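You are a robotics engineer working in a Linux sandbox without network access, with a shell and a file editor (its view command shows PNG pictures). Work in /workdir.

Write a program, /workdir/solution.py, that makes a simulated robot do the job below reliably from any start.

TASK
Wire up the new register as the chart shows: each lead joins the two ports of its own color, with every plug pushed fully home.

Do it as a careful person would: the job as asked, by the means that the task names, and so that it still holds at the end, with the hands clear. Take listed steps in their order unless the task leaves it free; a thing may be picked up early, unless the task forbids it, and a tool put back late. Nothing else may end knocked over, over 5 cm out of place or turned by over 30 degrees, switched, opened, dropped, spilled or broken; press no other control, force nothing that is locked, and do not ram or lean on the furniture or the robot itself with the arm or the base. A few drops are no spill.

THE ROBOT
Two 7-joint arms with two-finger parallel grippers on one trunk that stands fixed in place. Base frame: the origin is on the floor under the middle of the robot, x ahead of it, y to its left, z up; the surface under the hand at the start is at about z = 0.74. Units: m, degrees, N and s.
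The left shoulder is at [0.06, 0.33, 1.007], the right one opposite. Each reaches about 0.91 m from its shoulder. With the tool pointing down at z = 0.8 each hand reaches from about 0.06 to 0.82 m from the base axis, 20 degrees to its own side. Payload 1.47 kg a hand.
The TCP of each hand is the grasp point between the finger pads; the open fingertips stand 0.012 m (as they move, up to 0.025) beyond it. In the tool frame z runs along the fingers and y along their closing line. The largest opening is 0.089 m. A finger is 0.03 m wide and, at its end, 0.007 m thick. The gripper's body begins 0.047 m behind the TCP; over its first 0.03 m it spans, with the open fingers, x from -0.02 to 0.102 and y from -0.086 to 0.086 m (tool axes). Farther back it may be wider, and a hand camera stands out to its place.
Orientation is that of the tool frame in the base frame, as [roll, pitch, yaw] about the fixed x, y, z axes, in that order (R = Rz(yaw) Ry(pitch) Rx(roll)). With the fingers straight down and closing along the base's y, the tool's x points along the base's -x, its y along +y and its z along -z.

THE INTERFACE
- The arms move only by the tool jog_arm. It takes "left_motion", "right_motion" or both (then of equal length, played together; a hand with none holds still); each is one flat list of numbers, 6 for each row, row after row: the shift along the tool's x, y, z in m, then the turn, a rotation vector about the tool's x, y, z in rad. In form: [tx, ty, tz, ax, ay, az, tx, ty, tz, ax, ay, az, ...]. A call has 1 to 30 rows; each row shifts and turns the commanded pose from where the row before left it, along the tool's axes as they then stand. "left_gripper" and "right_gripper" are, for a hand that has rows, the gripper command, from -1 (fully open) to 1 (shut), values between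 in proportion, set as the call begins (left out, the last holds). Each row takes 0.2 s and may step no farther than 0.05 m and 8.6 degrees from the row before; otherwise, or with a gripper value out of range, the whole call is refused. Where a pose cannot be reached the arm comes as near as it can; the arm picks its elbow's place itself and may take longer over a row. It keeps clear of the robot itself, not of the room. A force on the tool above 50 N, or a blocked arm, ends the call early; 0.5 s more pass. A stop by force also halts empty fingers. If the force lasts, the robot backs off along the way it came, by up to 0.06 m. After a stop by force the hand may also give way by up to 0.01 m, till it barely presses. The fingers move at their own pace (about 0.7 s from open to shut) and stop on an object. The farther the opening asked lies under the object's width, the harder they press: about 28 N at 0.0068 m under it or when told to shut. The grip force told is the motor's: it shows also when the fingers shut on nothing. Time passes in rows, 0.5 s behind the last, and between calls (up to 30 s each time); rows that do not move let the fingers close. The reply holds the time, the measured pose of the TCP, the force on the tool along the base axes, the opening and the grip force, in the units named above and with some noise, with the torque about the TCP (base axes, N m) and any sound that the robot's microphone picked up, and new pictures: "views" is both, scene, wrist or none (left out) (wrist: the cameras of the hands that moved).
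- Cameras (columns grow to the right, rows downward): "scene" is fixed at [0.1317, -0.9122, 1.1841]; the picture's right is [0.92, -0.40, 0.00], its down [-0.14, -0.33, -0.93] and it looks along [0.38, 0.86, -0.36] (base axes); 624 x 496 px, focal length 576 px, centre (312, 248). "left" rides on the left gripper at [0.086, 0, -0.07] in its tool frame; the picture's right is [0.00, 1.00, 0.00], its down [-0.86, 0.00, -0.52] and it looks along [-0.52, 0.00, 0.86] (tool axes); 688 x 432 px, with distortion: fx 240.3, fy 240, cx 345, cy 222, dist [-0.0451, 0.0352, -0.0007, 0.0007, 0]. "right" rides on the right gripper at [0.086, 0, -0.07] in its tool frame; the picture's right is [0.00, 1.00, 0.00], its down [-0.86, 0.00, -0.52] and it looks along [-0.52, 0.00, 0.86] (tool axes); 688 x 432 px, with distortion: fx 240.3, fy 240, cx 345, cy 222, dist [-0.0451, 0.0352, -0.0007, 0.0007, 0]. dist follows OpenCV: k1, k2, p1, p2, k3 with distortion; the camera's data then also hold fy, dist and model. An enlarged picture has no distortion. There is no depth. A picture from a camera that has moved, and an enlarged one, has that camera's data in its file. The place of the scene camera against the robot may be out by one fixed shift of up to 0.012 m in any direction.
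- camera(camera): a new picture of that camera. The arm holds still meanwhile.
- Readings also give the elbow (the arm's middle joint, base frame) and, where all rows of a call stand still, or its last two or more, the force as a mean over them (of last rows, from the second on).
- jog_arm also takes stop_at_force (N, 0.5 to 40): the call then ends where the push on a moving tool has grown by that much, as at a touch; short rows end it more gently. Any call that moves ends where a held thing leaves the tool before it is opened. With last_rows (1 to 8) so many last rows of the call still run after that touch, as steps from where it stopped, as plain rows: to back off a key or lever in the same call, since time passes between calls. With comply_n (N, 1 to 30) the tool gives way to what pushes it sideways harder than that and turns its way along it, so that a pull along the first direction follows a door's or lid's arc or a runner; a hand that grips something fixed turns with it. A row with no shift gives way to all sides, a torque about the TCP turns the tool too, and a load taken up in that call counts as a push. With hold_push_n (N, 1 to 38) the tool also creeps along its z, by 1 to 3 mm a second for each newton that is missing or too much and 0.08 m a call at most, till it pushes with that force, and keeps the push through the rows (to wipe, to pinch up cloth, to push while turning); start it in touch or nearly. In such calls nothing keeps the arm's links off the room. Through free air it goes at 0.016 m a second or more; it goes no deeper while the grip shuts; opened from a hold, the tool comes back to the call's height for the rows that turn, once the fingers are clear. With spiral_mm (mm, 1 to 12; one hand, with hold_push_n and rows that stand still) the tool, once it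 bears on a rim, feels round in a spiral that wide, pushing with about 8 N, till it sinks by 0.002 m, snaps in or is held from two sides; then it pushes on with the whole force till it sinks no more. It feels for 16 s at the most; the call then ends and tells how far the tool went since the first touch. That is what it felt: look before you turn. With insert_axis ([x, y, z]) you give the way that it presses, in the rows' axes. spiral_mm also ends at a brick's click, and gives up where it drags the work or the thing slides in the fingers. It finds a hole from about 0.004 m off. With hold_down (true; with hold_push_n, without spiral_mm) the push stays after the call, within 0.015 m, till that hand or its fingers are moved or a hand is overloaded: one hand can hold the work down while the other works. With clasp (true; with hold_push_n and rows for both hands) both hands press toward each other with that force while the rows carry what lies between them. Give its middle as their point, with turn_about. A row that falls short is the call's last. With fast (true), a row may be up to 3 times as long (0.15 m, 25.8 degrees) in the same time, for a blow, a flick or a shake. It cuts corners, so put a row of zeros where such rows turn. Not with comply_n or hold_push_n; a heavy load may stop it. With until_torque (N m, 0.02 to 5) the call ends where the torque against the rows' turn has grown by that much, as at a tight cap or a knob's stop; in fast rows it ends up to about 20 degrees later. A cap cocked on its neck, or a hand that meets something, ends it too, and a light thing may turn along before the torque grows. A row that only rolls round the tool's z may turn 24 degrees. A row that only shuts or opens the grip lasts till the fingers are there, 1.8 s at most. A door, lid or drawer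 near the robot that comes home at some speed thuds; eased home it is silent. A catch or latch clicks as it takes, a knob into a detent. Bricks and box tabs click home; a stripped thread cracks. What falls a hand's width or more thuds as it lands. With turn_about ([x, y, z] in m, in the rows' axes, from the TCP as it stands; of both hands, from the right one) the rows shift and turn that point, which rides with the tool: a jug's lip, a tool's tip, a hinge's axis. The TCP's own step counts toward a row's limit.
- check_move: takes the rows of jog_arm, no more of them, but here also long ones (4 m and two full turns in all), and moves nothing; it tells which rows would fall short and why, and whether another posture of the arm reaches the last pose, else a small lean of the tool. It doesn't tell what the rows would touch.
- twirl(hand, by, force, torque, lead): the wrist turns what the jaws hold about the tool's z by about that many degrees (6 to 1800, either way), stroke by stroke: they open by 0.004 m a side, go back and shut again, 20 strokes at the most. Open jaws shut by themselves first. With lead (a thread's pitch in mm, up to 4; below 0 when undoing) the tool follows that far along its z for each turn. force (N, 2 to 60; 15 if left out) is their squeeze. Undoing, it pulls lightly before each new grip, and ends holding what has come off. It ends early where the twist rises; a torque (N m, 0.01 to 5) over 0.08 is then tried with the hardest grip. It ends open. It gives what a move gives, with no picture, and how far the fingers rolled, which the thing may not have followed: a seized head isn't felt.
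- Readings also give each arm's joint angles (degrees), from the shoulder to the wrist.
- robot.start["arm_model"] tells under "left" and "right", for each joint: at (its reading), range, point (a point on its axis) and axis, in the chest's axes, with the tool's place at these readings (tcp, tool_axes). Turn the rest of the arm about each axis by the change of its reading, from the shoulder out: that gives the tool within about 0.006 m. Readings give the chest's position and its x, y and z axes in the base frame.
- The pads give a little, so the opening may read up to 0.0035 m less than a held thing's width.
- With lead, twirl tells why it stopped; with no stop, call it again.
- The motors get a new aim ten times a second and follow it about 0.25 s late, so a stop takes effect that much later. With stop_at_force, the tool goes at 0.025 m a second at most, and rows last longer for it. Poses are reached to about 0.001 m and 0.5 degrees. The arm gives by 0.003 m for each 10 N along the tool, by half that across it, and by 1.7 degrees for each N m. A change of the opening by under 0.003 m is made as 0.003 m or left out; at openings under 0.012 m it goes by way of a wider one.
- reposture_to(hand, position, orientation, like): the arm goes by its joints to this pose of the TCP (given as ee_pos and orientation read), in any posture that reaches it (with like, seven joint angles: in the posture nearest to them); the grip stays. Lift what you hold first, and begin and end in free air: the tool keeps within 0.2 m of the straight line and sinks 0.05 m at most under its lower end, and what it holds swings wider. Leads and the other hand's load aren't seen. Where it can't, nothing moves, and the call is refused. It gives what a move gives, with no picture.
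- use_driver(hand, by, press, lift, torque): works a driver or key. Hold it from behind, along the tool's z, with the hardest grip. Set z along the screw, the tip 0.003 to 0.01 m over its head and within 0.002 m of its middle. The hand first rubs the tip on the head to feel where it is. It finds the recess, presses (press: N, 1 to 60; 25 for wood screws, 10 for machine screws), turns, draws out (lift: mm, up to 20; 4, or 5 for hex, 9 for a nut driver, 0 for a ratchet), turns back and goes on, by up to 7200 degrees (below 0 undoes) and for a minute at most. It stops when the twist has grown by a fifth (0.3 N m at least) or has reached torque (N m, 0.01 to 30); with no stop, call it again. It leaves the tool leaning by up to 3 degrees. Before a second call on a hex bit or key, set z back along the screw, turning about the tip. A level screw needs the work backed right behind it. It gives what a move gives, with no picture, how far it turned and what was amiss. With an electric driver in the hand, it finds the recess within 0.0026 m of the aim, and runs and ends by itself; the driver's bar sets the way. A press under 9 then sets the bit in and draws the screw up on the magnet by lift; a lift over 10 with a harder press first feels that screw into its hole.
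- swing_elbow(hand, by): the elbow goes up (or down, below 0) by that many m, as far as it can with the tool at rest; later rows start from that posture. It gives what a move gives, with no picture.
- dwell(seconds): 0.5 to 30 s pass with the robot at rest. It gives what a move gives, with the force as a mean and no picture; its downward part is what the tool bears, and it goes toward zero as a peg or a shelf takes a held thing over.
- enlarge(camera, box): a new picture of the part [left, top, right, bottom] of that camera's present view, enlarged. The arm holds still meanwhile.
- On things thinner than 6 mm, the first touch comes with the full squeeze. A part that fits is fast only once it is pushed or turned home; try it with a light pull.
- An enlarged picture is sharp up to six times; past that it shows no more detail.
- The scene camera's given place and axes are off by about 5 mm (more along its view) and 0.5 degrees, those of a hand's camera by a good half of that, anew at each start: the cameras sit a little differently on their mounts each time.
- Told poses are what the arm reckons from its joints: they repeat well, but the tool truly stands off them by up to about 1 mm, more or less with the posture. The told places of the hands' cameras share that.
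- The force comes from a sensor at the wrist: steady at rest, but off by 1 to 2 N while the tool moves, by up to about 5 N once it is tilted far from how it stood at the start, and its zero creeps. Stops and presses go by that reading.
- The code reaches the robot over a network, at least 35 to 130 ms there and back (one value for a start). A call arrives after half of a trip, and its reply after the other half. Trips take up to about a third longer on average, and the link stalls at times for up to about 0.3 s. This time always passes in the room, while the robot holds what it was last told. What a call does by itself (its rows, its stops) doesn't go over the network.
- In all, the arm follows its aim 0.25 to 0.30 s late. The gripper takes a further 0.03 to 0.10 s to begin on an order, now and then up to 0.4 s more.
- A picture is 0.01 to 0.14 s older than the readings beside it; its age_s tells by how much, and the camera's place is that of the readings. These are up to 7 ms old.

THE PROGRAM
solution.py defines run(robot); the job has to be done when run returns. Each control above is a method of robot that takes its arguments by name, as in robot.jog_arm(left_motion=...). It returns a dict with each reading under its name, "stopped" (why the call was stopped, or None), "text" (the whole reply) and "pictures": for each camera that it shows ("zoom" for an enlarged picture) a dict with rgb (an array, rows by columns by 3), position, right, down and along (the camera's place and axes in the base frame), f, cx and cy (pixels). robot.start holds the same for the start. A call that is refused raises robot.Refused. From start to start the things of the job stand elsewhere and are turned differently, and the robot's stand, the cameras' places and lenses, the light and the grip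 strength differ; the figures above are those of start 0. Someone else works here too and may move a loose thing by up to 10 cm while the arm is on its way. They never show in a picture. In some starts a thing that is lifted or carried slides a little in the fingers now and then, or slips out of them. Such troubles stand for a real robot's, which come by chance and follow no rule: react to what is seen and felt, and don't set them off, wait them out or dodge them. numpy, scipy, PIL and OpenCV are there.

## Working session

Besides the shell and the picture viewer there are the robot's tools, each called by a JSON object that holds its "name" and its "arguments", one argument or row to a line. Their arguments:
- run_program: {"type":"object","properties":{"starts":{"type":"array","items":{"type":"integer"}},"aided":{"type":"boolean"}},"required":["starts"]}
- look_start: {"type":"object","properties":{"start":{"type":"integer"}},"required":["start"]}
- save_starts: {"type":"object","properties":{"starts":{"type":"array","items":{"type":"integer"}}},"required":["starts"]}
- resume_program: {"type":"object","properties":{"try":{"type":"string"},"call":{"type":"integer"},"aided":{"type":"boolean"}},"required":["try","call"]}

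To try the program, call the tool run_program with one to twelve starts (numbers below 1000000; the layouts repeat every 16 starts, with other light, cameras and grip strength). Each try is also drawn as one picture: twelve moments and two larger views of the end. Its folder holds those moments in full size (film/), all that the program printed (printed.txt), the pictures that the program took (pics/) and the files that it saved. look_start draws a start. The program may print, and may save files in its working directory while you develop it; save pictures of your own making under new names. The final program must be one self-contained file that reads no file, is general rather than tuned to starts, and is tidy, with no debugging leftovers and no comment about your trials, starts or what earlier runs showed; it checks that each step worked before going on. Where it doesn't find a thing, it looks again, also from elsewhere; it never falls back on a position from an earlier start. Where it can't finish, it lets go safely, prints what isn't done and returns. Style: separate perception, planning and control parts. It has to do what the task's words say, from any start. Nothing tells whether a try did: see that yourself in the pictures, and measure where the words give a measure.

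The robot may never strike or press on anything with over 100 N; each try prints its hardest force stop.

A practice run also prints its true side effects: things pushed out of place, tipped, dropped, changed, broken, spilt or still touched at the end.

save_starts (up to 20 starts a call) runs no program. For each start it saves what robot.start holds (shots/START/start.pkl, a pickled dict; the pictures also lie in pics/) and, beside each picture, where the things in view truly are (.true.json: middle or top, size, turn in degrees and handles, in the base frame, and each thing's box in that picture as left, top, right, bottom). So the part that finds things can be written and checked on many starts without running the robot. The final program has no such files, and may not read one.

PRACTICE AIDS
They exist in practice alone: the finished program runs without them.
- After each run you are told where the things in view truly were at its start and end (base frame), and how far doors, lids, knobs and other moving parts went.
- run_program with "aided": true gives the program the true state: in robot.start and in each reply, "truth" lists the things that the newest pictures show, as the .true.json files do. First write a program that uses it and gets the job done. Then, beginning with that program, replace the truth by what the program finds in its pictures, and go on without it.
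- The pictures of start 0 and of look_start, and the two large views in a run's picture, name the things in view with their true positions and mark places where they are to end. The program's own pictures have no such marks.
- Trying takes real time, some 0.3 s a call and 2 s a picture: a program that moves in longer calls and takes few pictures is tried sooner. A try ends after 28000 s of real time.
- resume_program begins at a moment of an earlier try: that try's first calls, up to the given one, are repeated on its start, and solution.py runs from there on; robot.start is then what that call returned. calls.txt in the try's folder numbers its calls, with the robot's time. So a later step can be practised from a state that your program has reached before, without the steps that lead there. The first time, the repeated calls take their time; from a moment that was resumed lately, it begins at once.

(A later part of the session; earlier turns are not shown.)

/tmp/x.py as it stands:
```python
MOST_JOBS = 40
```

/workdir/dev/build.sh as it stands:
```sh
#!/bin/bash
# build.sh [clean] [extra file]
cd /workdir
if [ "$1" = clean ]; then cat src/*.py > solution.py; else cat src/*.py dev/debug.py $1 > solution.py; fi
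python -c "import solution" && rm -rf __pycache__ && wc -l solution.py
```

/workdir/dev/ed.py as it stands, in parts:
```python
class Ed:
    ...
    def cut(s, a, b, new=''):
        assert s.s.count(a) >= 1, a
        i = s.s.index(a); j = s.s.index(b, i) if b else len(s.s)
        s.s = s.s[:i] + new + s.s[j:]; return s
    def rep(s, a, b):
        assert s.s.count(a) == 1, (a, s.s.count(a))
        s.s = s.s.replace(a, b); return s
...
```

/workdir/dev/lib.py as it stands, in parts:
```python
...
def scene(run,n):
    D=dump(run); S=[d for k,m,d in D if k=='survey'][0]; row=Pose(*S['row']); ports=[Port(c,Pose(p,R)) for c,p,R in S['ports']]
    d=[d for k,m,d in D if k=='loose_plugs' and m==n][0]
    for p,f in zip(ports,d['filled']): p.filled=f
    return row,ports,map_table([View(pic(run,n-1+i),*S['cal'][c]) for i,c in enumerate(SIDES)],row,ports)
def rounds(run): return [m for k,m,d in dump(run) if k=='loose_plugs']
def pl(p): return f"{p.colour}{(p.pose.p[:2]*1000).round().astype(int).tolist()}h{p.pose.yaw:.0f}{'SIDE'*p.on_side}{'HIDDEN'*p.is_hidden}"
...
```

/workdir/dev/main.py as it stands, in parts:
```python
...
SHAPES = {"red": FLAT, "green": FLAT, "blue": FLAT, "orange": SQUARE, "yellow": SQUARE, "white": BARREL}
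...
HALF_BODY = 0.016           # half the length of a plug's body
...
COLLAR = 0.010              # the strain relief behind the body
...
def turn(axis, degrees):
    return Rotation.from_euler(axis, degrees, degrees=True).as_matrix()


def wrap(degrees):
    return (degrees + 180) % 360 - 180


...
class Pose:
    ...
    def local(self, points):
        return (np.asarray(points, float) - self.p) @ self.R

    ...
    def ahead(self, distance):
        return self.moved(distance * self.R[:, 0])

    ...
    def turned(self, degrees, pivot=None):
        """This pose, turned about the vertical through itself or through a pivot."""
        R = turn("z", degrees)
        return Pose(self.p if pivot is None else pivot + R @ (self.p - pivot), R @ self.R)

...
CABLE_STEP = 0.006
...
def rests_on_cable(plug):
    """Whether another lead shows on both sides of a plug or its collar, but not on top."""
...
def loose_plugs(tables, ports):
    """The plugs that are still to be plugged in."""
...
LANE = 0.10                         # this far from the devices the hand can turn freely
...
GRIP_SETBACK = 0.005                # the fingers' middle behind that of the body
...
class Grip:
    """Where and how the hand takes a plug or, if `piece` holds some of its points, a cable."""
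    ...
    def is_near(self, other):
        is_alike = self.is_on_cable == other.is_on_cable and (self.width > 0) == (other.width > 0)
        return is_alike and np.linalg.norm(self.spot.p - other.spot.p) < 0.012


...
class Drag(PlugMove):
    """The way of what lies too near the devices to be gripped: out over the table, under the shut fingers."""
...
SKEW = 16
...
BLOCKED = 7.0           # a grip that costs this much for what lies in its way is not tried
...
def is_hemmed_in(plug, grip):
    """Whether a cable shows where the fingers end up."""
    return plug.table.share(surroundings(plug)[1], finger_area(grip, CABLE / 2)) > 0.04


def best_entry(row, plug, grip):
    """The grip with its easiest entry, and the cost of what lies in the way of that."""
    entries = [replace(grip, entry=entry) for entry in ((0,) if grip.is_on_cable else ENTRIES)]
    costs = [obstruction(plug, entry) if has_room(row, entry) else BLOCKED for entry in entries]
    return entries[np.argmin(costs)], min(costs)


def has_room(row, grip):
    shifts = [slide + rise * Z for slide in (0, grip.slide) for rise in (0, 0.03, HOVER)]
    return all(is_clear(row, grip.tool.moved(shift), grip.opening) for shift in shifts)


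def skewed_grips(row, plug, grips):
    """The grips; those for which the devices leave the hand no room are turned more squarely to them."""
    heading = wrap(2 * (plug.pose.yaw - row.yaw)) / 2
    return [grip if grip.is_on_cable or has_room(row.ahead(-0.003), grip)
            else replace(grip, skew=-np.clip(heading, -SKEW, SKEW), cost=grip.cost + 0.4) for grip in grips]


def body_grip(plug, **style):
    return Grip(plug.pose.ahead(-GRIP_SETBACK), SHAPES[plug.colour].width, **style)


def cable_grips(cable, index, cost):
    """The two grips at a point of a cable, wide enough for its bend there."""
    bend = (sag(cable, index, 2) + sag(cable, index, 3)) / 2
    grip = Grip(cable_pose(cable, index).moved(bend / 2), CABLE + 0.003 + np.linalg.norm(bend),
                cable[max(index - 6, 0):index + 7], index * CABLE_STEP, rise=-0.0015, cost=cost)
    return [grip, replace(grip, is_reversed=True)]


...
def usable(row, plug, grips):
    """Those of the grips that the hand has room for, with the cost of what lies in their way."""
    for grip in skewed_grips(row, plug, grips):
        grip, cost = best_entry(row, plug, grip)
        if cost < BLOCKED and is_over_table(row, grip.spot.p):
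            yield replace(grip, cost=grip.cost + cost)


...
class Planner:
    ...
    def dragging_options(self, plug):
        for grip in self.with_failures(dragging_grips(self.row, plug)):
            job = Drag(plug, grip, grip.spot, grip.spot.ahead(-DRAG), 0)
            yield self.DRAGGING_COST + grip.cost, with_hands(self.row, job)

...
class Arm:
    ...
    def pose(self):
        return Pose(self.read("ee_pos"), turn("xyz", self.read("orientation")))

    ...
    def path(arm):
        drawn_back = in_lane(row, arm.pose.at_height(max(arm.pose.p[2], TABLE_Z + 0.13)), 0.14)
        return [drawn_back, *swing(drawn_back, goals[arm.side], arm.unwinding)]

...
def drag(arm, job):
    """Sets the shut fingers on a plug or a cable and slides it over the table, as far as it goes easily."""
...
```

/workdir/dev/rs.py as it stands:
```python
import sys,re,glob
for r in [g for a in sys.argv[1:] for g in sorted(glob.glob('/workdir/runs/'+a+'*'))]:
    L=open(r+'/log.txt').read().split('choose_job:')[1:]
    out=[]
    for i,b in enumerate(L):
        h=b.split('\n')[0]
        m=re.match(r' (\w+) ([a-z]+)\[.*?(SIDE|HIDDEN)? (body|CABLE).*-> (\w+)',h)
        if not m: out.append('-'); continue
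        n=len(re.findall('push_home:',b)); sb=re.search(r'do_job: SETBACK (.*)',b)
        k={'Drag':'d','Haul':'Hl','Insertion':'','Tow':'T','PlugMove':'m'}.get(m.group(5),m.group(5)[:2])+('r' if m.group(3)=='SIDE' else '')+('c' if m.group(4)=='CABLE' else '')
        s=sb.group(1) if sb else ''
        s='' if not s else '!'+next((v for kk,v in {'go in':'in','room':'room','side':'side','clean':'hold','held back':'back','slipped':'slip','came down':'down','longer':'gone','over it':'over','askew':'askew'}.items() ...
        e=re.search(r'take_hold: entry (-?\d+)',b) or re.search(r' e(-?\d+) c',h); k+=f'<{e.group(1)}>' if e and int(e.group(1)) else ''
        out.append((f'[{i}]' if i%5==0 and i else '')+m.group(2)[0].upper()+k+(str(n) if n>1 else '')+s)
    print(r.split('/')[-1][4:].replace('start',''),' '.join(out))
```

View /tmp/a.png

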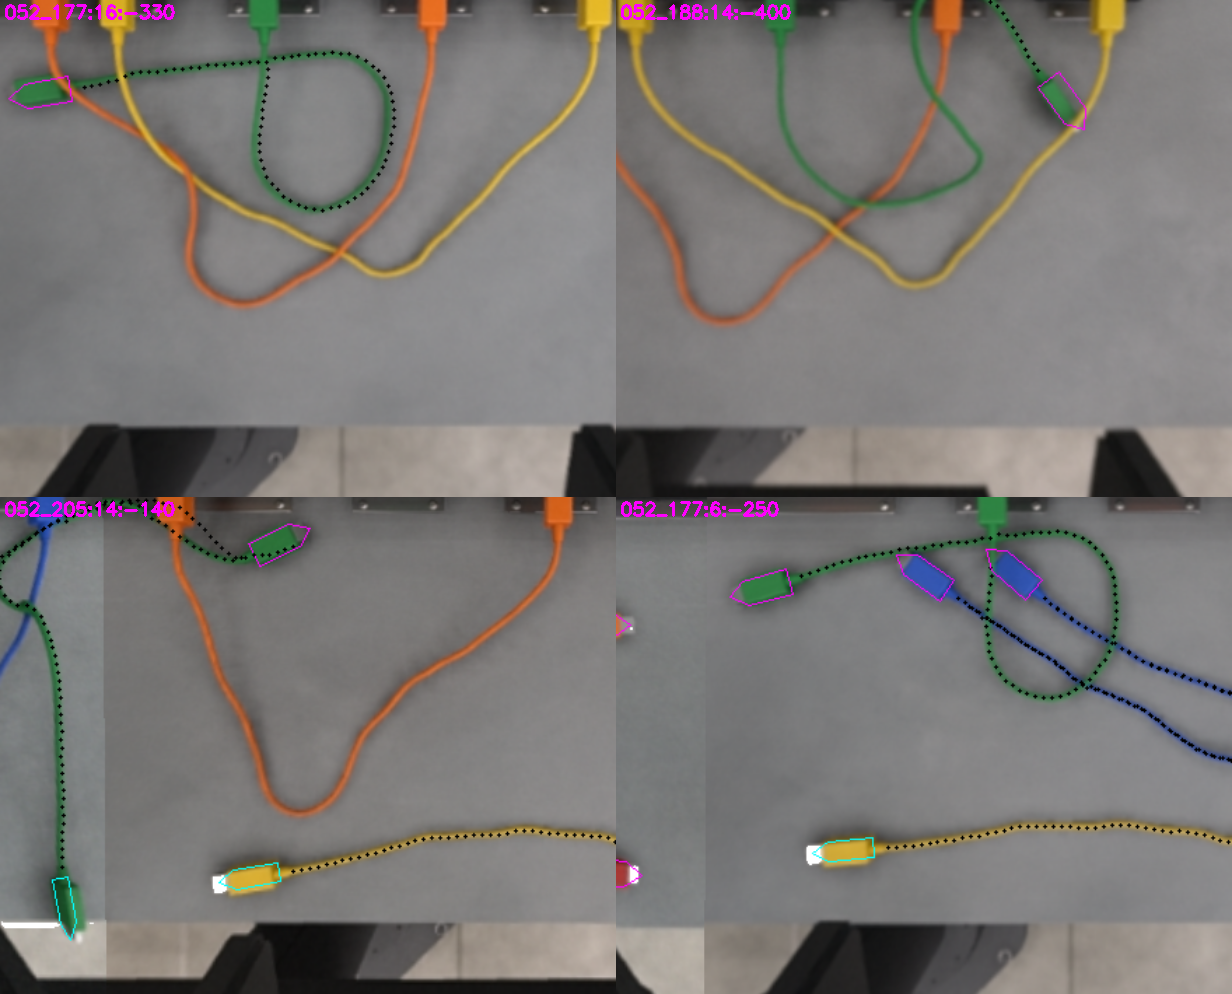

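```bash
cd /workdir && grep -n "choose_job\|SETBACK" runs/052_start205/log.txt | grep -v "None" | sed -n 12,60p | cut -c1-220; sed -n 196,290p src/30_plugs.py
```

```text
331:choose_job: right blue[382.0, -38.0]h-87 body[381.0, -33.0] t5 e20 c0.71 -> Insertion [533.0, 62.0]h-0 turns 93 87 cost 0.09 (1.4s)
350:do_job: SETBACK it was held back on the way
357:choose_job: right blue[342.0, -52.0]h-80 body[341.0, -47.0] t5 e20 c0.44 -> Insertion [533.0, 62.0]h-0 turns 100 80 cost 0.10 (1.4s)
375:do_job: SETBACK it was held back on the way
383:choose_job: left blue[401.0, -25.0]h-70 body[399.0, -21.0] t5 e20 c0.44 -> Insertion [533.0, 62.0]h-0 turns -250 70 cost 0.62 (1.3s)
438:choose_job: right green[266.0, 38.0]h-173 body[271.0, 39.0] t5 e0 c0.00 -> Tow [536.0, -204.0]h-0 turns 7 173 cost 0.01 (1.3s)
445:take_hold: SETBACK the plug lies on its side
448:do_job: SETBACK the plug lies on its side
455:choose_job: right orange[453.0, 11.0]h-39 body[450.0, 14.0] t5 e0 c0.45 -> Tow [533.0, -316.0]h-0 turns 141 39 cost 0.16 (1.6s)
501:choose_job: left orange[414.0, -130.0]h71 body[413.0, -135.0] t5 e0 c0.00 -> Insertion [533.0, -68.0]h-0 turns -109 -71 cost 0.11 (1.2s)
554:choose_job: left green[260.0, 33.0]h-170SIDE body[240.0, 30.0] t0 rev e0 c0.25 -> Handover [439.0, -25.0]h-0 turns -170 170 cost 0.17 (1.0s)
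611:choose_job: left green[514.0, -117.0]h-67 CABLE[467.0, 45.0] t0 e0 c5.02 -> PlugMove [459.0, -147.0]h-67 turns -144 0 cost 0.24 (1.3s)
620:take_hold: SETBACK a finger came down on something
623:do_job: SETBACK a finger came down on something
633:choose_job: left green[516.0, -118.0]h-74 CABLE[472.0, 37.0] t0 e0 c7.51 -> PlugMove [459.0, -148.0]h-74 turns -154 0 cost 0.25 (1.1s)
640:do_job: SETBACK there is no room for the fingers
650:choose_job: left green[516.0, -119.0]h-74 CABLE[462.0, 7.0] t0 e0 c8.04 -> PlugMove [459.0, -148.0]h-74 turns -76 0 cost 0.22 (1.0s)
661:take_hold: SETBACK a finger came down on something
664:do_job: SETBACK a finger came down on something
674:choose_job: left green[517.0, -121.0]h-74 CABLE[473.0, 37.0] t0 e0 c9.61 -> PlugMove [459.0, -181.0]h-74 turns -165 0 cost 0.05 (1.1s)
678:do_job: SETBACK there is no room for the fingers
685:choose_job: left yellow[278.0, -104.0]h99 body[279.0, -109.0] t5 e0 c0.00 -> Insertion [533.0, -112.0]h-0 turns -81 -99 cost 0.09 (0.8s)
735:choose_job: right white[342.0, 119.0]h-99 body[343.0, 124.0] t5 e40 c1.12 -> Insertion [533.0, 106.0]h-0 turns 81 99 cost 0.08 (0.5s)
784:choose_job: right red[310.0, 133.0]h-92 body[310.0, 138.0] t5 e0 c0.00 -> Insertion [533.0, 22.0]h-0 turns 88 92 cost 0.09 (0.3s)
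863:choose_job: right green[509.0, 37.0]h-7HIDDEN CABLE[474.0, 5.0] t0 rev e0 c7.38 -> PlugMove [409.0, 128.0]h-7 turns 124 0 cost 0.04 (0.2s)
866:look_at_grip: SETBACK it is no longer where it lay
867:do_job: SETBACK it is no longer where it lay
1096:choose_job: right green[507.0, 54.0]h15HIDDEN CABLE[479.0, 4.0] t0 rev e0 c7.63 -> PlugMove [434.0, -36.0]h15 turns 118 -0 cost 0.04 (0.2s)
1099:look_at_grip: SETBACK it is no longer where it lay
1100:do_job: SETBACK it is no longer where it lay
1136:choose_job: right green[478.0, 59.0]h80HIDDEN CABLE[480.0, 2.0] t0 rev e0 c9.16 -> PlugMove [409.0, 119.0]h80 turns 119 -0 cost 0.04 (0.2s)
1139:look_at_grip: SETBACK it is no longer where it lay
1140:do_job: SETBACK it is no longer where it lay
1176:choose_job: right green[475.0, 56.0]h85HIDDEN CABLE[478.0, 7.0] t0 rev e0 c10.66 -> PlugMove [409.0, -4.0]h85 turns 118 -0 cost 0.04 (0.2s)
1183:do_job: SETBACK there is no room for the fingers
1220:choose_job: right green[474.0, 54.0]h87HIDDEN CABLE[479.0, 5.0] t0 rev e0 c11.50 -> PlugMove [409.0, -6.0]h87 turns 118 -0 cost 0.04 (0.2s)
1227:do_job: SETBACK there is no room for the fingers
1263:choose_job: right green[485.0, 63.0]h67HIDDEN CABLE[480.0, 4.0] t0 rev e0 c12.33 -> PlugMove [409.0, 123.0]h67 turns 120 -0 cost 0.04 (0.2s)
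1266:look_at_grip: SETBACK it is no longer where it lay
1267:do_job: SETBACK it is no longer where it lay
1303:choose_job: right green[507.0, 55.0]h15HIDDEN CABLE[479.0, 5.0] t0 rev e0 c13.15 -> PlugMove [434.0, -35.0]h15 turns 119 -0 cost 0.04 (0.2s)
1306:look_at_grip: SETBACK it is no longer where it lay
1307:do_job: SETBACK it is no longer where it lay
1344:choose_job: right green[475.0, 56.0]h84HIDDEN CABLE[478.0, 7.0] t0 rev e0 c15.00 -> PlugMove [409.0, 116.0]h84 turns 119 -0 cost 0.04 (0.2s)
1350:look_at_grip: SETBACK it is no longer where it lay
1351:do_job: SETBACK it is no longer where it lay
1387:choose_job: right green[505.0, 58.0]h23HIDDEN CABLE[480.0, 3.0] t0 rev e0 c15.76 -> PlugMove [434.0, -32.0]h23 turns 118 -0 cost 0.04 (0.2s)
1390:look_at_grip: SETBACK it is no longer where it lay
1391:do_job: SETBACK it is no longer where it lay
def lie_apart(pose, table, plug):
    """Whether a sighting is another plug than this one. Two views put the same plug a little apart."""
    along, across, _ = np.abs(plug.pose.local(pose.p))
    return along > 0.024 or across > (0.011 if table is plug.table else 0.016)


CABLE_STEP = 0.006


def trace_cable(table, colour, start):
    """Follows a cable backward from a pose on it, also under other cables. Points are CABLE_STEP apart."""
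    allowed = np.maximum(table.masks[colour], 0.4 * table.others[colour])
    points, heading = [start.at_height(TABLE_Z + CABLE / 2).p], start.yaw + 180
    bends, last_seen = np.arange(-40, 41, 4), 1
    while len(points) < min(LEAD_LENGTH / CABLE_STEP, last_seen + 8):
        angles = np.radians(heading + bends)
        ways = np.c_[np.cos(angles), np.sin(angles), np.zeros(len(angles))]
        probes = points[-1] + ways[:, None] * np.linspace(0.003, 0.014, 8)[:, None]
        scores = table.at(allowed, probes).mean(1)
        best = np.argmax(ndimage.gaussian_filter1d(scores, 1.2) - 0.15 * (bends / 40) ** 2)
        if scores[best] < 0.25:
            break
        heading += bends[best]
        points.append(points[-1] + CABLE_STEP * ways[best])
        if table.at(table.masks[colour], points[-1][None])[0] > 0.3:
            last_seen = len(points)
    return centred(table, colour, np.array(points[:last_seen]))


def centred(table, colour, cable):
    """The traced points, each moved across to the cable's middle."""
    if len(cable) < 3:
        return cable
    normals = np.cross(Z, np.gradient(cable, axis=0))
    normals /= np.linalg.norm(normals, axis=1, keepdims=True)
    offsets = np.linspace(-0.006, 0.006, 13)
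    weights = table.at(table.masks[colour], cable[:, None] + normals[:, None] * offsets[:, None])
    return cable + normals * (weights @ offsets / (weights.sum(1) + 0.5))[:, None]


def sag(cable, index, span):
    """From a point of a cable to the middle of the chord that reaches so many points to either side."""
    return (cable[index - span] + cable[index + span]) / 2 - cable[index]


def bend_index(cable):
    """Where a traced cable bends most about its middle; if no bend shows, where its middle would be."""
    sags = {index: np.linalg.norm(sag(cable, index, 5)) for index in range(26, min(len(cable) - 5, 52))}
    return max((index for index in sags if sags[index] > 0.009), key=sags.get, default=40)


def bend_of(plug):
    """The bend of a plug's lead, or the nearest point to it that shows."""
    return plug.cable[min(bend_index(plug.cable), len(plug.cable) - 1)]


def covered_length(plug):
    """How much of a plug's cable lies under other leads."""
    steps = np.arange(0, len(plug.cable) - 1, 0.125)
    points = np.stack([np.interp(steps, np.arange(len(plug.cable)), column) for column in plug.cable.T], 1)
    table = plug.table
    is_covered = table.at(table.others[plug.colour], points) > table.at(table.masks[plug.colour], points) + 0.3
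    return is_covered.sum() * CABLE_STEP / 8


@functools.lru_cache(2)
def surroundings(plug):
    """Maps of the other leads, and of all leads but for the plug itself. Its shiny tip does not count as white."""
    table = plug.table
    body, tip = (table.body_mask(plug.pose.ahead(shift), plug.section, 0.002) for shift in (0, SHAPES[plug.colour].tip))
    foreign = np.where(tip & (table.masks["white"] > 0.3), 0, table.others[plug.colour])
    return foreign, np.where(body | tip, foreign, table.clutter)


def rests_on_cable(plug):
    """Whether another lead shows on both sides of a plug or its collar, but not on top."""
    along = np.arange(-HALF_BODY - COLLAR - 0.002, HALF_BODY, 0.001)
    beside = plug.section[0] / 2 + np.array([0.003, 0.004, 0.005])
    left, top, right = (plug.table.at(surroundings(plug)[0], plug.pose.apply(grid(along, across))).mean(1).max()
                        for across in (beside, (-0.001, 0, 0.001), -beside))
    return min(left, right) > 0.5 > top


def cable_pose(cable, index):
    """The pose on a traced cable at one of its points, heading for its first."""
    return Pose(cable[index], turn("z", azimuth(cable[max(index - 2, 0)] - cable[index + 2])))


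def cable_through(table, colour, place):
    """The pose on a straight piece of cable that runs through this place, or None."""
    piece = grid(np.linspace(-0.015, 0.015, 16), (-0.0012, 0, 0.0012))
    poses = [Pose(place, turn("z", degrees)) for degrees in range(0, 180, 4)]
    scores = table.at(table.masks[colour], np.array([pose.apply(piece) for pose in poses])).mean((1, 2))
    return poses[np.argmax(scores)] if scores.max() > 0.6 else None
```

```bash
cd /workdir && cp -r src old/src_v16drag && diff old/src_v15/40_plan.py src/40_plan.py; diff old/src_v15/50_control.py src/50_control.py; cat dev/ed.py; grep -n "drag\|Drag" dev/debug.py
```

```text
14a15
> DRAG = 0.075                        # how far a plug is slid out from the devices
96c97
<     width: float
---
>     width: float                # of what is between the fingers; 0 if they are shut and set on top of it
126c127,128
<         return self.is_on_cable == other.is_on_cable and np.linalg.norm(self.spot.p - other.spot.p) < 0.012
---
>         is_alike = self.is_on_cable == other.is_on_cable and (self.width > 0) == (other.width > 0)
>         return is_alike and np.linalg.norm(self.spot.p - other.spot.p) < 0.012
265a268,271
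> class Drag(PlugMove):
>     """The way of what lies too near the devices to be gripped: out over the table, under the shut fingers."""
> 
> 
399a406,418
> def dragging_grips(row, plug):
>     """Places near the devices at which the shut fingers can be set on a plug or its cable."""
>     places = [(0.8 + 0.04 * index, plug.cable[index]) for index in range(3, min(len(plug.cable), 48), 4)]
>     if not plug.is_hidden:
>         places += [(20 * abs(along), plug.pose.ahead(along).p) for along in np.linspace(-HALF_BODY, HALF_BODY, 5)]
>     finger_ends = grid(np.linspace(-1, 1, 11) * FINGER_HALF_WIDTH, np.linspace(-1.4, 1.4, 11) * FINGER_THICKNESS)
>     for (cost, place), back in itertools.product(places, (0, 0.008, 0.016)):
>         grip = Grip(Pose(place, row.R).ahead(-back), 0, tilt=5, rise=0, spare=0)
>         area = grip.spot.at_height(TABLE_Z).apply(finger_ends)
>         if row.local(place)[0] > -LANE and has_room(row, grip) and not plug.table.is_at_seated_plug(area):
>             yield replace(grip, cost=cost + 40 * back + 6 * plug.table.overhung(area, plug.colour))
> 
> 
580a600
>     DRAGGING_COST = 2.5
594c614
<         if setback:
---
>         if setback or isinstance(job, Drag):  # a drag has failed if it is called for again at the same place
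616a637,641
>     def with_failures(self, grips):
>         """The grips, each of which costs more the more often it has failed."""
>         return [replace(grip, cost=grip.cost + 1.2 * sum(old.grip.is_near(grip) for old in self.failed) ** 1.5)
>                 for grip in grips]
> 
618,620c643
<         """The usable grips. Each costs more for every time that it has failed."""
<         return [replace(grip, cost=grip.cost + 1.2 * sum(old.grip.is_near(grip) for old in self.failed))
<                 for grip in usable(self.row, plug, grips)]
---
>         return self.with_failures(usable(self.row, plug, grips))
649a673,677
>     def dragging_options(self, plug):
>         for grip in self.with_failures(dragging_grips(self.row, plug)):
>             job = Drag(plug, grip, grip.spot, grip.spot.ahead(-DRAG), 0)
>             yield self.DRAGGING_COST + grip.cost, with_hands(self.row, job)
> 
685c713
<                        *self.passing_options(plug, port)]
---
>                        *self.passing_options(plug, port), *self.dragging_options(plug)]
276c276,278
< EXTRA_PUSH = 4.0        # over that which slides a plug
---
> EXTRA_PUSH = 4.0        # over that which made a plug snap in
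> HARDEST_PRESS = 32.0    # on a plug that has snapped in
> DRAGGING_PUSH = 6.0
375a378,390
> def drag(arm, job):
>     """Sets the shut fingers on a plug or a cable and slides it over the table, as far as it goes easily."""
>     rest, on_table = arm.force, job.grip.tool
>     arm.feel_along([on_table], TOUCH)
>     if arm.pose.p[2] - on_table.p[2] < FLAT.width + 2 * CABLE:
>         for _ in range(3):
>             onward = arm.pose.moved((job.target.p - job.start.p) / 3)
>             arm.follow([arm.pose, arm.pose, onward], pace=0.15, hold_push_n=DRAGGING_PUSH)
>             if np.linalg.norm((arm.force - rest)[:2]) > SNAG:
>                 break
>     arm.follow([backed_off(arm.pose, HOVER)])
> 
> 
433,434c448,449
<     """Pushes harder than it takes to slide a plug. Returns whether it did so with the fingers off the device."""
<     push = min(port.resistance + EXTRA_PUSH, HARDEST_PUSH)
---
>     """Pushes harder than it takes to slide a plug, or as hard as the grip holds. Returns whether it got so far."""
>     push = min(port.resistance + EXTRA_PUSH, HARDEST_PRESS)
437,438c452,453
<         is_off_device = protrusion(arm.pose.inverse() @ port.seat) > 0.001
<         if -force[0] > push or not is_off_device:
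---
>         is_pressed = -force[0] > push or protrusion(arm.pose.inverse() @ port.seat) < 0.001
>         if is_pressed:
442c457
<     return is_off_device and -force[0] > push
---
>     return is_pressed
479a495,497
>     if isinstance(job, Drag):
>         drag(arm, job)
>         return
class Ed:
    def __init__(s, name): s.path = f'/workdir/src/{name}.py'; s.s = open(s.path).read()
    def cut(s, a, b, new=''):
        assert s.s.count(a) >= 1, a
        i = s.s.index(a); j = s.s.index(b, i) if b else len(s.s)
        s.s = s.s[:i] + new + s.s[j:]; return s
    def rep(s, a, b):
        assert s.s.count(a) == 1, (a, s.s.count(a))
        s.s = s.s.replace(a, b); return s
    def __enter__(s): return s
    def __exit__(s, t, *a):
        if t is None: open(s.path, 'w').write(s.s)
```

```bash
cd /workdir && cat > /tmp/e.py <<'EOF'
import sys; sys.path.insert(0,'/workdir/dev')
from ed import Ed
with Ed('40_plan') as e:
    e.rep("DRAG = 0.075                        # how far a plug is slid out from the devices\n", "")
    e.rep("    width: float                # of what is between the fingers; 0 if they are shut and set on top of it\n", "    width: float\n")
    e.cut("        is_alike = self.is_on_cable", "\n\n@dataclass\nclass PlugMove", """        is_alike = self.is_on_cable == other.is_on_cable and self.is_endwise == other.is_endwise
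        return is_alike and np.linalg.norm(self.spot.p - other.spot.p) < 0.012
""")
    e.rep("""    @property
    def opening(self):""", """    @property
    def is_endwise(self):
        return self.width > 2 * HALF_BODY

    @property
    def opening(self):""")
    e.rep("""    is_reversed: bool = False   # the camera""", """    lean: np.ndarray = field(default_factory=lambda: np.eye(3))  # a further turn, away from the devices
    is_reversed: bool = False   # the camera""")
    e.rep("R = self.spot.R @ turn(\"z\", self.skew", "R = self.lean @ self.spot.R @ turn(\"z\", self.skew")
    e.cut("class Drag(PlugMove)", "def stretch")
    e.cut("def dragging_grips", "def usable")
    e.rep("    DRAGGING_COST = 2.5\n", "")
    e.rep("        if setback or isinstance(job, Drag):  # a drag has failed if it is called for again at the same place\n", "        if setback:\n")
    e.cut("    def with_failures", "    def inserting_options", '''    def grips(self, plug, grips):
        """The usable grips, each of which costs more the more often it has failed."""
        return [replace(grip, cost=grip.cost + 1.2 * sum(old.grip.is_near(grip) for old in self.failed) ** 1.5)
                for grip in usable(self.row, plug, grips)]

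''')
    e.cut("    def dragging_options", "    def hauling_options")
    e.rep(", *self.dragging_options(plug)]", "]")
    e.cut("def skewed_grips", "def body_grip", '''def squared(row, grip):
    """The grip, turned more squarely to the devices if these leave the hand no room."""
    if grip.is_on_cable or has_room(row.ahead(-0.003), grip):
        return grip
    heading = wrap(2 * (grip.spot.yaw - row.yaw)) / 2
    return replace(grip, skew=-np.clip(heading, -SKEW, SKEW), cost=grip.cost + 0.4)


''')
    e.rep("""    for grip in skewed_grips(row, plug, grips):
        grip, cost = best_entry(row, plug, grip)""", """    for grip in grips:
        grip, cost = best_entry(row, plug, squared(row, grip))""")
    e.cut("def moving_grips", "def usable", '''def cramped_grips(row, plug):
    """Grips for a plug that lies right at the devices: with the hand leaning away from them, or by its two ends."""
    lean = row.R @ turn("y", -LEAN) @ row.R.T
    across = plug.pose.turned(np.copysign(90, wrap(row.yaw - plug.pose.yaw))).ahead(-GRIP_SETBACK)
    return [body_grip(plug, lean=lean, cost=0.8), body_grip(plug, lean=lean, is_reversed=True, cost=1.0),
            Grip(across, 2 * HALF_BODY + SHAPES[plug.colour].tip + COLLAR, tilt=5, cost=1.5)]


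def moving_grips(row, plug):
    """Grips on the body and on the cable."""
    grips = []
    if not plug.is_hidden:
        grip = body_grip(plug, cost=1.5 * rests_on_cable(plug))
        grips += [grip, replace(grip, is_reversed=True, cost=grip.cost + 0.2)]
        grips += cramped_grips(row, plug) if row.local(plug.pose.p)[0] > -LANE else []
    for index in (4, 6, 8, 11, 14, 18, 22, 27, 32, 38, 44, 50):
        if index + 3 < len(plug.cable):
            grips += cable_grips(plug.cable, index, 0.2 + 0.04 * index + 0.1 * max(index - 38, 0))
    return grips


''')
    e.s = e.s.replace("moving_grips(plug)", "moving_grips(self.row, plug)")
    e.rep("SKEW = 16\n", "SKEW = 16\nLEAN = 13\n")
with Ed('50_control') as e:
    e.rep("DRAGGING_PUSH = 6.0\n", "")
    e.cut("def drag(arm", "def withdraw")
    e.rep("""    if isinstance(job, Drag):
        drag(arm, job)
        return
""", "")
    e.rep("if not grip.is_on_cable and is_hemmed_in(job.plug, grip):", "if not (grip.is_on_cable or grip.is_endwise) and is_hemmed_in(job.plug, grip):")
EOF
python /tmp/e.py; grep -n "tilt\|skew" dev/debug.py dev/replay.py; cat dev/replay.py
```

```text
dev/debug.py:41:def _job(j): return 'None' if j is None else f"{j.side} {_pl(j.plug)} {'CABLE' if j.grip.is_on_cable else 'body'}{_r(j.grip.spot.p[:2],0,1000)} t{j.grip.tilt:.0f}{' rev' if j.grip.is_reversed else ''} e{j.grip.entry*1000:.0f} c{j.grip.cost:.2f} -> {type(j).__name__} {_r(j.target.p[:2],0,1000)}h{j.target.yaw:.0f} turns {j.reaching_turn:.0f} {j.carrying_turn:.0f} cost {j.cost:.2f}"
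dev/debug.py:69:    LOG('held_truth:', [(t['centre'], t['tilt'], t['foot_top_z']) for t in _true(colour, (arm.pose @ held).p)])
dev/debug.py:81:        with open('truth.txt', 'a') as f: print(_R.n, arm.side, [(t['name'].split()[0], t['centre'], t['yaw'], t['tilt']) for t in _R.truth if 'plug' in t['name']], file=f)
import sys; sys.path.insert(0,'/workdir/dev')
from lib import *
for a in sys.argv[1:]:
    run,*sl=a.split(':'); R=rounds(run)
    for n in R[int(sl[0]):int(sl[1])] if sl else R:
        row,ports,T=scene(run,n); P=Planner(row,ports,lambda j:True); t=time.time()
        pl_=loose_plugs(T,ports); j=P.choose(pl_,T)
        print(run,n,jb(j),f'{time.time()-t:.1f}s')
        print('   ',' '.join(f"{pl(p)}={P.order_cost(p,P.port_for(p),pl_):.1f}" for p in pl_))
```

```bash
cd /workdir && sed -i "s/{'CABLE' if j.grip.is_on_cable else 'body'}{_r(j.grip.spot.p\[:2\],0,1000)} /{'CABLE' if j.grip.is_on_cable else 'body'}{_r(j.grip.spot.p[:2],0,1000)}{' ENDS' if j.grip.is_endwise else ''}{' LEAN' if j.grip.lean[0,0]<1 else ''} s{j.grip.skew:.0f} /" dev/debug.py && sed -i "s/+('c' if m.group(4)=='CABLE' else '')/+('c' if m.group(4)=='CABLE' else 'E' if 'ENDS' in h else 'L' if 'LEAN' in h else '')/" dev/rs.py && grep -n "def jb\|jb *=" dev/lib.py; dev/build.sh /tmp/x.py; python dev/replay.py 052_start177:16:17 052_start177:6:7 052_start188:14:15 052_start205:14:16 052_start205:22:23 052_start171:17:18
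```

```text
65:def jb(j): return 'None' if j is None else f"{j.side} {pl(j.plug)} {'CABLE' if j.grip.is_on_cable else 'body'}{(j.grip.spot.p[:2]*1000).round()} t{j.grip.tilt:.0f}{' rev'*j.grip.is_reversed} e{j.grip.entry*1000:.0f} c{j.grip.cost:.2f} -> {type(j).__name__} {(j.target.p[:2]*1000).round()}h{j.target.yaw:.0f} turns {j.reaching_turn:.0f} {j.carrying_turn:.0f} cost {j.cost:.2f}"
2282 solution.py
052_start177 466 right green[533, -145]h99 body[ 533. -150.] t0 e0 c0.87 -> PlugMove [ 510. -115.]h99 turns -81 -0 cost 0.02 0.6s
    green[533, -145]h99=21.3
052_start177 169 right blue[541, -254]h55 CABLE[ 489. -330.] t0 rev e0 c0.64 -> PlugMove [ 460. -104.]h55 turns 59 -0 cost 0.02 3.4s
    red[331, -20]h-96=24.0 green[534, -139]h105=22.0 blue[541, -254]h55=10.0 blue[543, -317]h50=11.5 orange[544, 42]h-87=15.5 orange[506, -13]h-88=14.0 yellow[347, -198]h94=22.4 white[427, 72]h-85=21.9
052_start188 430 right green[478, -500]h-145 body[ 482. -497.] t0 e50 c1.45 -> PlugMove [ 408. -650.]h-145 turns 36 -0 cost 0.01 0.7s
    green[478, -500]h-145=20.6
052_start205 401 right green[260, 33]h-170 body[265.  34.] t5 e0 c0.00 -> Tow [ 533. -207.]h-0 turns 10 170 cost 0.01 2.5s
    red[313, 138]h-82=24.4 green[514, -117]h-65=11.5 green[260, 33]h-170=10.0 yellow[278, -105]h100=22.2 white[342, 119]h-95=22.6
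052_start205 444 right white[342, 119]h-99 body[343. 124.] t5 e40 c1.12 -> Insertion [533. 106.]h-0 turns 81 99 cost 0.08 2.4s
    red[313, 137]h-83=24.5 green[514, -117]h-67=22.1 yellow[277, -104]h100=24.1 white[342, 119]h-99=21.7
052_start205 606 None 0.6s
    green[517, -120]h-74=21.3
052_start171 513 left green[504, 34]h1 body[499.  34.] t5 e0 c6.35 -> Insertion [534. -74.]h0 turns -179 -1 cost 0.18 0.3s
    green[504, 34]h1=20.4
```

```bash
cd /workdir && cat > dev/gr.py <<'EOF'
import sys; sys.path.insert(0,'/workdir/dev')
from lib import *
for a in sys.argv[1:]:
    run,k,col=a.split(':'); run=run.replace('_','_start'); n=rounds(run)[int(k)]
    row,ports,T=scene(run,n)
    for p in loose_plugs(T,ports):
        if p.colour!=col: continue
        print(a,n,pl(p),len(p.cable))
        for g in moving_grips(row,p):
            s=squared(row,g); e,c=best_entry(row,p,s)
            if not g.is_on_cable or c<BLOCKED: print('   ','cable %d'%(g.way/CABLE_STEP) if g.is_on_cable else 'ENDS' if g.is_endwise else 'LEAN' if g.lean[0,0]<1 else 'body','rev'*g.is_reversed,f'skew {s.skew:.0f} room {has_room(row,s)} entry {e.entry:.2f} cost {e.cost:.1f}+{c:.1f}')
EOF
python dev/gr.py 052_205:15:green 052_205:22:green 052_188:14:green 052_177:16:green
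```

```text
052_205:15:green 444 green[514, -117]h-67 79
    body  skew 16 room False entry 0.00 cost 0.4+7.0
    body rev skew 16 room False entry 0.00 cost 0.6+7.0
    LEAN  skew 16 room False entry 0.00 cost 1.2+7.0
    LEAN rev skew 16 room False entry 0.00 cost 1.4+7.0
    ENDS  skew -16 room True entry 0.00 cost 1.9+0.6
    cable 32  skew 0 room True entry 0.00 cost 1.5+3.5
    cable 38  skew 0 room True entry 0.00 cost 1.7+6.4
    cable 38 rev skew 0 room True entry 0.00 cost 1.7+6.4
    cable 44  skew 0 room True entry 0.00 cost 2.6+1.7
    cable 44 rev skew 0 room True entry 0.00 cost 2.6+1.7
052_205:22:green 606 green[517, -120]h-74 79
    body  skew 16 room False entry 0.00 cost 0.4+7.0
    body rev skew 16 room False entry 0.00 cost 0.6+7.0
    LEAN  skew 16 room False entry 0.00 cost 1.2+7.0
    LEAN rev skew 16 room False entry 0.00 cost 1.4+7.0
    ENDS  skew -16 room True entry 0.02 cost 1.9+7.0
    cable 44  skew 0 room True entry 0.00 cost 2.6+1.9
    cable 44 rev skew 0 room True entry 0.00 cost 2.6+1.9
052_188:14:green 430 green[478, -500]h-145 11
    body  skew -16 room False entry 0.00 cost 0.4+7.0
    body rev skew -16 room True entry 0.00 cost 0.6+4.6
    LEAN  skew 0 room True entry 0.05 cost 0.8+0.6
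    LEAN rev skew 0 room True entry 0.05 cost 1.0+0.6
    ENDS  skew 16 room True entry -0.04 cost 1.9+4.2
052_177:16:green 466 green[533, -145]h99 79
    body  skew 16 room False entry 0.00 cost 0.4+7.0
    body rev skew 16 room False entry 0.00 cost 0.6+7.0
    LEAN  skew 0 room True entry 0.00 cost 0.8+0.1
    LEAN rev skew 0 room True entry 0.00 cost 1.0+0.1
    ENDS  skew 0 room True entry -0.05 cost 1.5+1.1
    cable 44  skew 0 room True entry 0.00 cost 2.6+5.0
    cable 50  skew 0 room True entry 0.00 cost 3.4+0.3
    cable 50 rev skew 0 room True entry 0.00 cost 3.4+0.3
```

```bash
cd /workdir && python dev/res.py 052_177:464:6 052_188:428:6 052_205:442:12 052_171:511:6; sed -n 440,445p runs/052_start205/calls.txt | cut -c1-150
```

```text
2298 solution.py
440 882.8 s jog_arm
441 884.8 s jog_arm
442 891.3 s jog_arm
443 891.4 s camera
444 891.5 s camera
445 895.4 s check_move
```

{"name": "resume_program", "arguments": {
  "try": "052_start177",
  "call": 464,
  "aided": true
}}

```text
start 177: the program ran to its end; ended at 1210 s after 245 calls; force stops 0; side effects: none; picture: runs/054_start177/film.png
truly, at the start (base frame, m): white lead middle [0.457, 0.227, 0.743]; white plug middle [0.429, 0.061, 0.746], turned 177.0 degrees; white plug middle [0.471, 0.112, 0.746], turned 177.0 degrees; blue lead middle [0.455, -0.395, 0.743]; blue plug middle [0.541, -0.253, 0.745], turned -37.0 degrees; blue plug middle [0.542, -0.316, 0.745], turned -38.0 degrees; red lead middle [0.363, 0.145, 0.743]; red plug middle [0.334, -0.021, 0.745], turned 176.0 degrees; red plug middle [0.377, 0.03, 0.745], turned 176.0 degrees; green lead middle [0.538, -0.255, 0.745]; green plug middle [0.478, -0.102, 0.745], turned 21.0 degrees; green plug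 middle [0.534, -0.138, 0.745], turned 21.0 degrees; orange lead middle [0.52, 0.154, 0.743]; orange plug middle [0.509, -0.016, 0.747], turned -178.0 degrees; orange plug middle [0.546, 0.039, 0.747], turned -178.0 degrees; yellow lead middle [0.373, -0.365, 0.744]
truly, at the end (base frame, m): white lead middle [0.47, 0.174, 0.755]; white plug middle [0.584, 0.01, 0.776], turned -90.0 degrees; white plug middle [0.584, 0.325, 0.776], turned -90.0 degrees; blue lead middle [0.461, 0.091, 0.756]; blue plug middle [0.583, 0.235, 0.776], turned -90.0 degrees; blue plug middle [0.583, -0.034, 0.776], turned -90.0 degrees; red lead middle [0.453, 0.038, 0.754]; red plug middle [0.583, -0.078, 0.776], turned -90.0 degrees; red plug middle [0.583, 0.118, 0.776], turned -90.0 degrees; green lead middle [0.478, -0.234, 0.753]; green plug middle [0.583, -0.305, 0.775], turned -90.0 degrees; green plug middle [0.583, -0.122, 0.776], turned -91.0 degrees; orange lead middle [0.475, -0.291, 0.758]; orange plug middle [0.585, -0.415, 0.776], turned -90.0 degrees; orange plug middle [0.585, -0.166, 0.776], turned -90.0 degrees; yellow lead middle [0.469, -0.369, 0.755]
green lead: the fingers did not get a clean hold; looking again.
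green lead: there is no room for the fingers; looking again.
open ports []
clock 1210.2 calls 245
```

{"name": "resume_program", "arguments": {
  "try": "052_start205",
  "call": 442,
  "aided": true
}}

```text
start 205: the program ran to its end; ended at 1549 s after 467 calls; force stops 0; side effects: none; picture: runs/055_start205/film.png
truly, at the start (base frame, m): white lead middle [0.395, 0.21, 0.743]; white plug middle [0.351, 0.047, 0.746], turned 171.0 degrees; white plug middle [0.398, 0.094, 0.746], turned 171.0 degrees; blue lead middle [0.41, -0.247, 0.744]; blue plug middle [0.477, -0.094, 0.746], turned -31.0 degrees; blue plug middle [0.489, -0.159, 0.746], turned -30.0 degrees; red lead middle [0.327, 0.306, 0.743]; red plug middle [0.31, 0.138, 0.745], turned 180.0 degrees; red plug middle [0.349, 0.192, 0.745], turned 180.0 degrees; green lead middle [0.426, -0.174, 0.743]; green plug middle [0.351, -0.024, 0.745], turned 21.0 degrees; green plug middle [0.407, -0.059, 0.745], turned 22.0 degrees; orange lead middle [0.437, 0.188, 0.743]; orange plug middle [0.429, 0.02, 0.747], turned -156.0 degrees; orange plug middle [0.443, 0.085, 0.747], turned -156.0 degrees; yellow lead middle [0.262, -0.241, 0.743]
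truly, at the end (base frame, m): white lead middle [0.424, 0.281, 0.755]; white plug middle [0.534, 0.11, 0.776], turned -90.0 degrees; white plug middle [0.534, 0.425, 0.776], turned -90.0 degrees; blue lead middle [0.459, 0.141, 0.758]; blue plug middle [0.533, 0.335, 0.775], turned -90.0 degrees; blue plug middle [0.533, 0.066, 0.775], turned -90.0 degrees; red lead middle [0.403, 0.139, 0.754]; red plug middle [0.533, 0.022, 0.776], turned -90.0 degrees; red plug middle [0.533, 0.218, 0.775], turned -90.0 degrees; green lead middle [0.463, -0.069, 0.759]; green plug middle [0.533, -0.205, 0.776], turned -90.0 degrees; green plug middle [0.52, -0.119, 0.745], turned -139.0 degrees; orange lead middle [0.414, -0.169, 0.754]; orange plug middle [0.535, -0.315, 0.776], turned -90.0 degrees; orange plug middle [0.535, -0.066, 0.776], turned -90.0 degrees; yellow lead middle [0.42, -0.273, 0.756]
green lead: it was held back on the way; looking again.
green lead: the fingers did not get a clean hold; looking again.
green lead: a finger came down on something; looking again.
green lead: it was held back on the way; looking again.
green lead: it was held back on the way; looking again.
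green lead: it is no longer where it lay; looking again.
green lead: it is no longer where it lay; looking again.
green lead: it is no longer where it lay; looking again.
green lead: it is no longer where it lay; looking again.
open ports ['green']
clock 1548.8 calls 467
```

{"name": "resume_program", "arguments": {
  "try": "052_start188",
  "call": 428,
  "aided": true
}}

```text
start 188: the program ran to its end; ended at 1240 s after 275 calls; force stops 0; side effects: none; picture: runs/056_start188/film.png
truly, at the start (base frame, m): white lead middle [0.35, 0.121, 0.743]; white plug middle [0.34, -0.048, 0.746], turned -177.0 degrees; white plug middle [0.376, 0.008, 0.746], turned -177.0 degrees; blue lead middle [0.413, -0.325, 0.744]; blue plug middle [0.454, -0.158, 0.745], turned -24.0 degrees; blue plug middle [0.47, -0.231, 0.745], turned -8.0 degrees; red lead middle [0.291, 0.16, 0.743]; red plug middle [0.275, -0.008, 0.745], turned -179.0 degrees; red plug middle [0.314, 0.046, 0.745], turned -179.0 degrees; green lead middle [0.386, -0.34, 0.744]; green plug middle [0.367, -0.172, 0.745], turned -2.0 degrees; green plug middle [0.404, -0.227, 0.746], turned -2.0 degrees; orange lead middle [0.494, 0.134, 0.743]; orange plug middle [0.446, -0.027, 0.747], turned 163.0 degrees; orange plug middle [0.499, 0.014, 0.747], turned 164.0 degrees; yellow lead middle [0.254, -0.307, 0.742]
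truly, at the end (base frame, m): white lead middle [0.42, 0.164, 0.756]; white plug middle [0.534, 0.01, 0.776], turned -90.0 degrees; white plug middle [0.534, 0.325, 0.776], turned -90.0 degrees; blue lead middle [0.414, 0.11, 0.757]; blue plug middle [0.533, 0.235, 0.775], turned -90.0 degrees; blue plug middle [0.533, -0.034, 0.775], turned -90.0 degrees; red lead middle [0.404, 0.039, 0.752]; red plug middle [0.533, -0.078, 0.775], turned -90.0 degrees; red plug middle [0.533, 0.118, 0.775], turned -90.0 degrees; green lead middle [0.368, -0.213, 0.753]; green plug middle [0.422, -0.132, 0.754], turned 164.0 degrees; green plug middle [0.533, -0.305, 0.775], turned -90.0 degrees; orange lead middle [0.408, -0.284, 0.753]; orange plug middle [0.535, -0.415, 0.776], turned -90.0 degrees; orange plug middle [0.535, -0.166, 0.775], turned -90.0 degrees; yellow lead middle [0.42, -0.373, 0.756]
green lead: the plug lies on its side; looking again.
green lead: a finger came down on something; looking again.
green lead: the plug lies on its side; looking again.
green lead: the fingers did not get a clean hold; looking again.
open ports ['green']
clock 1240.2 calls 275
```

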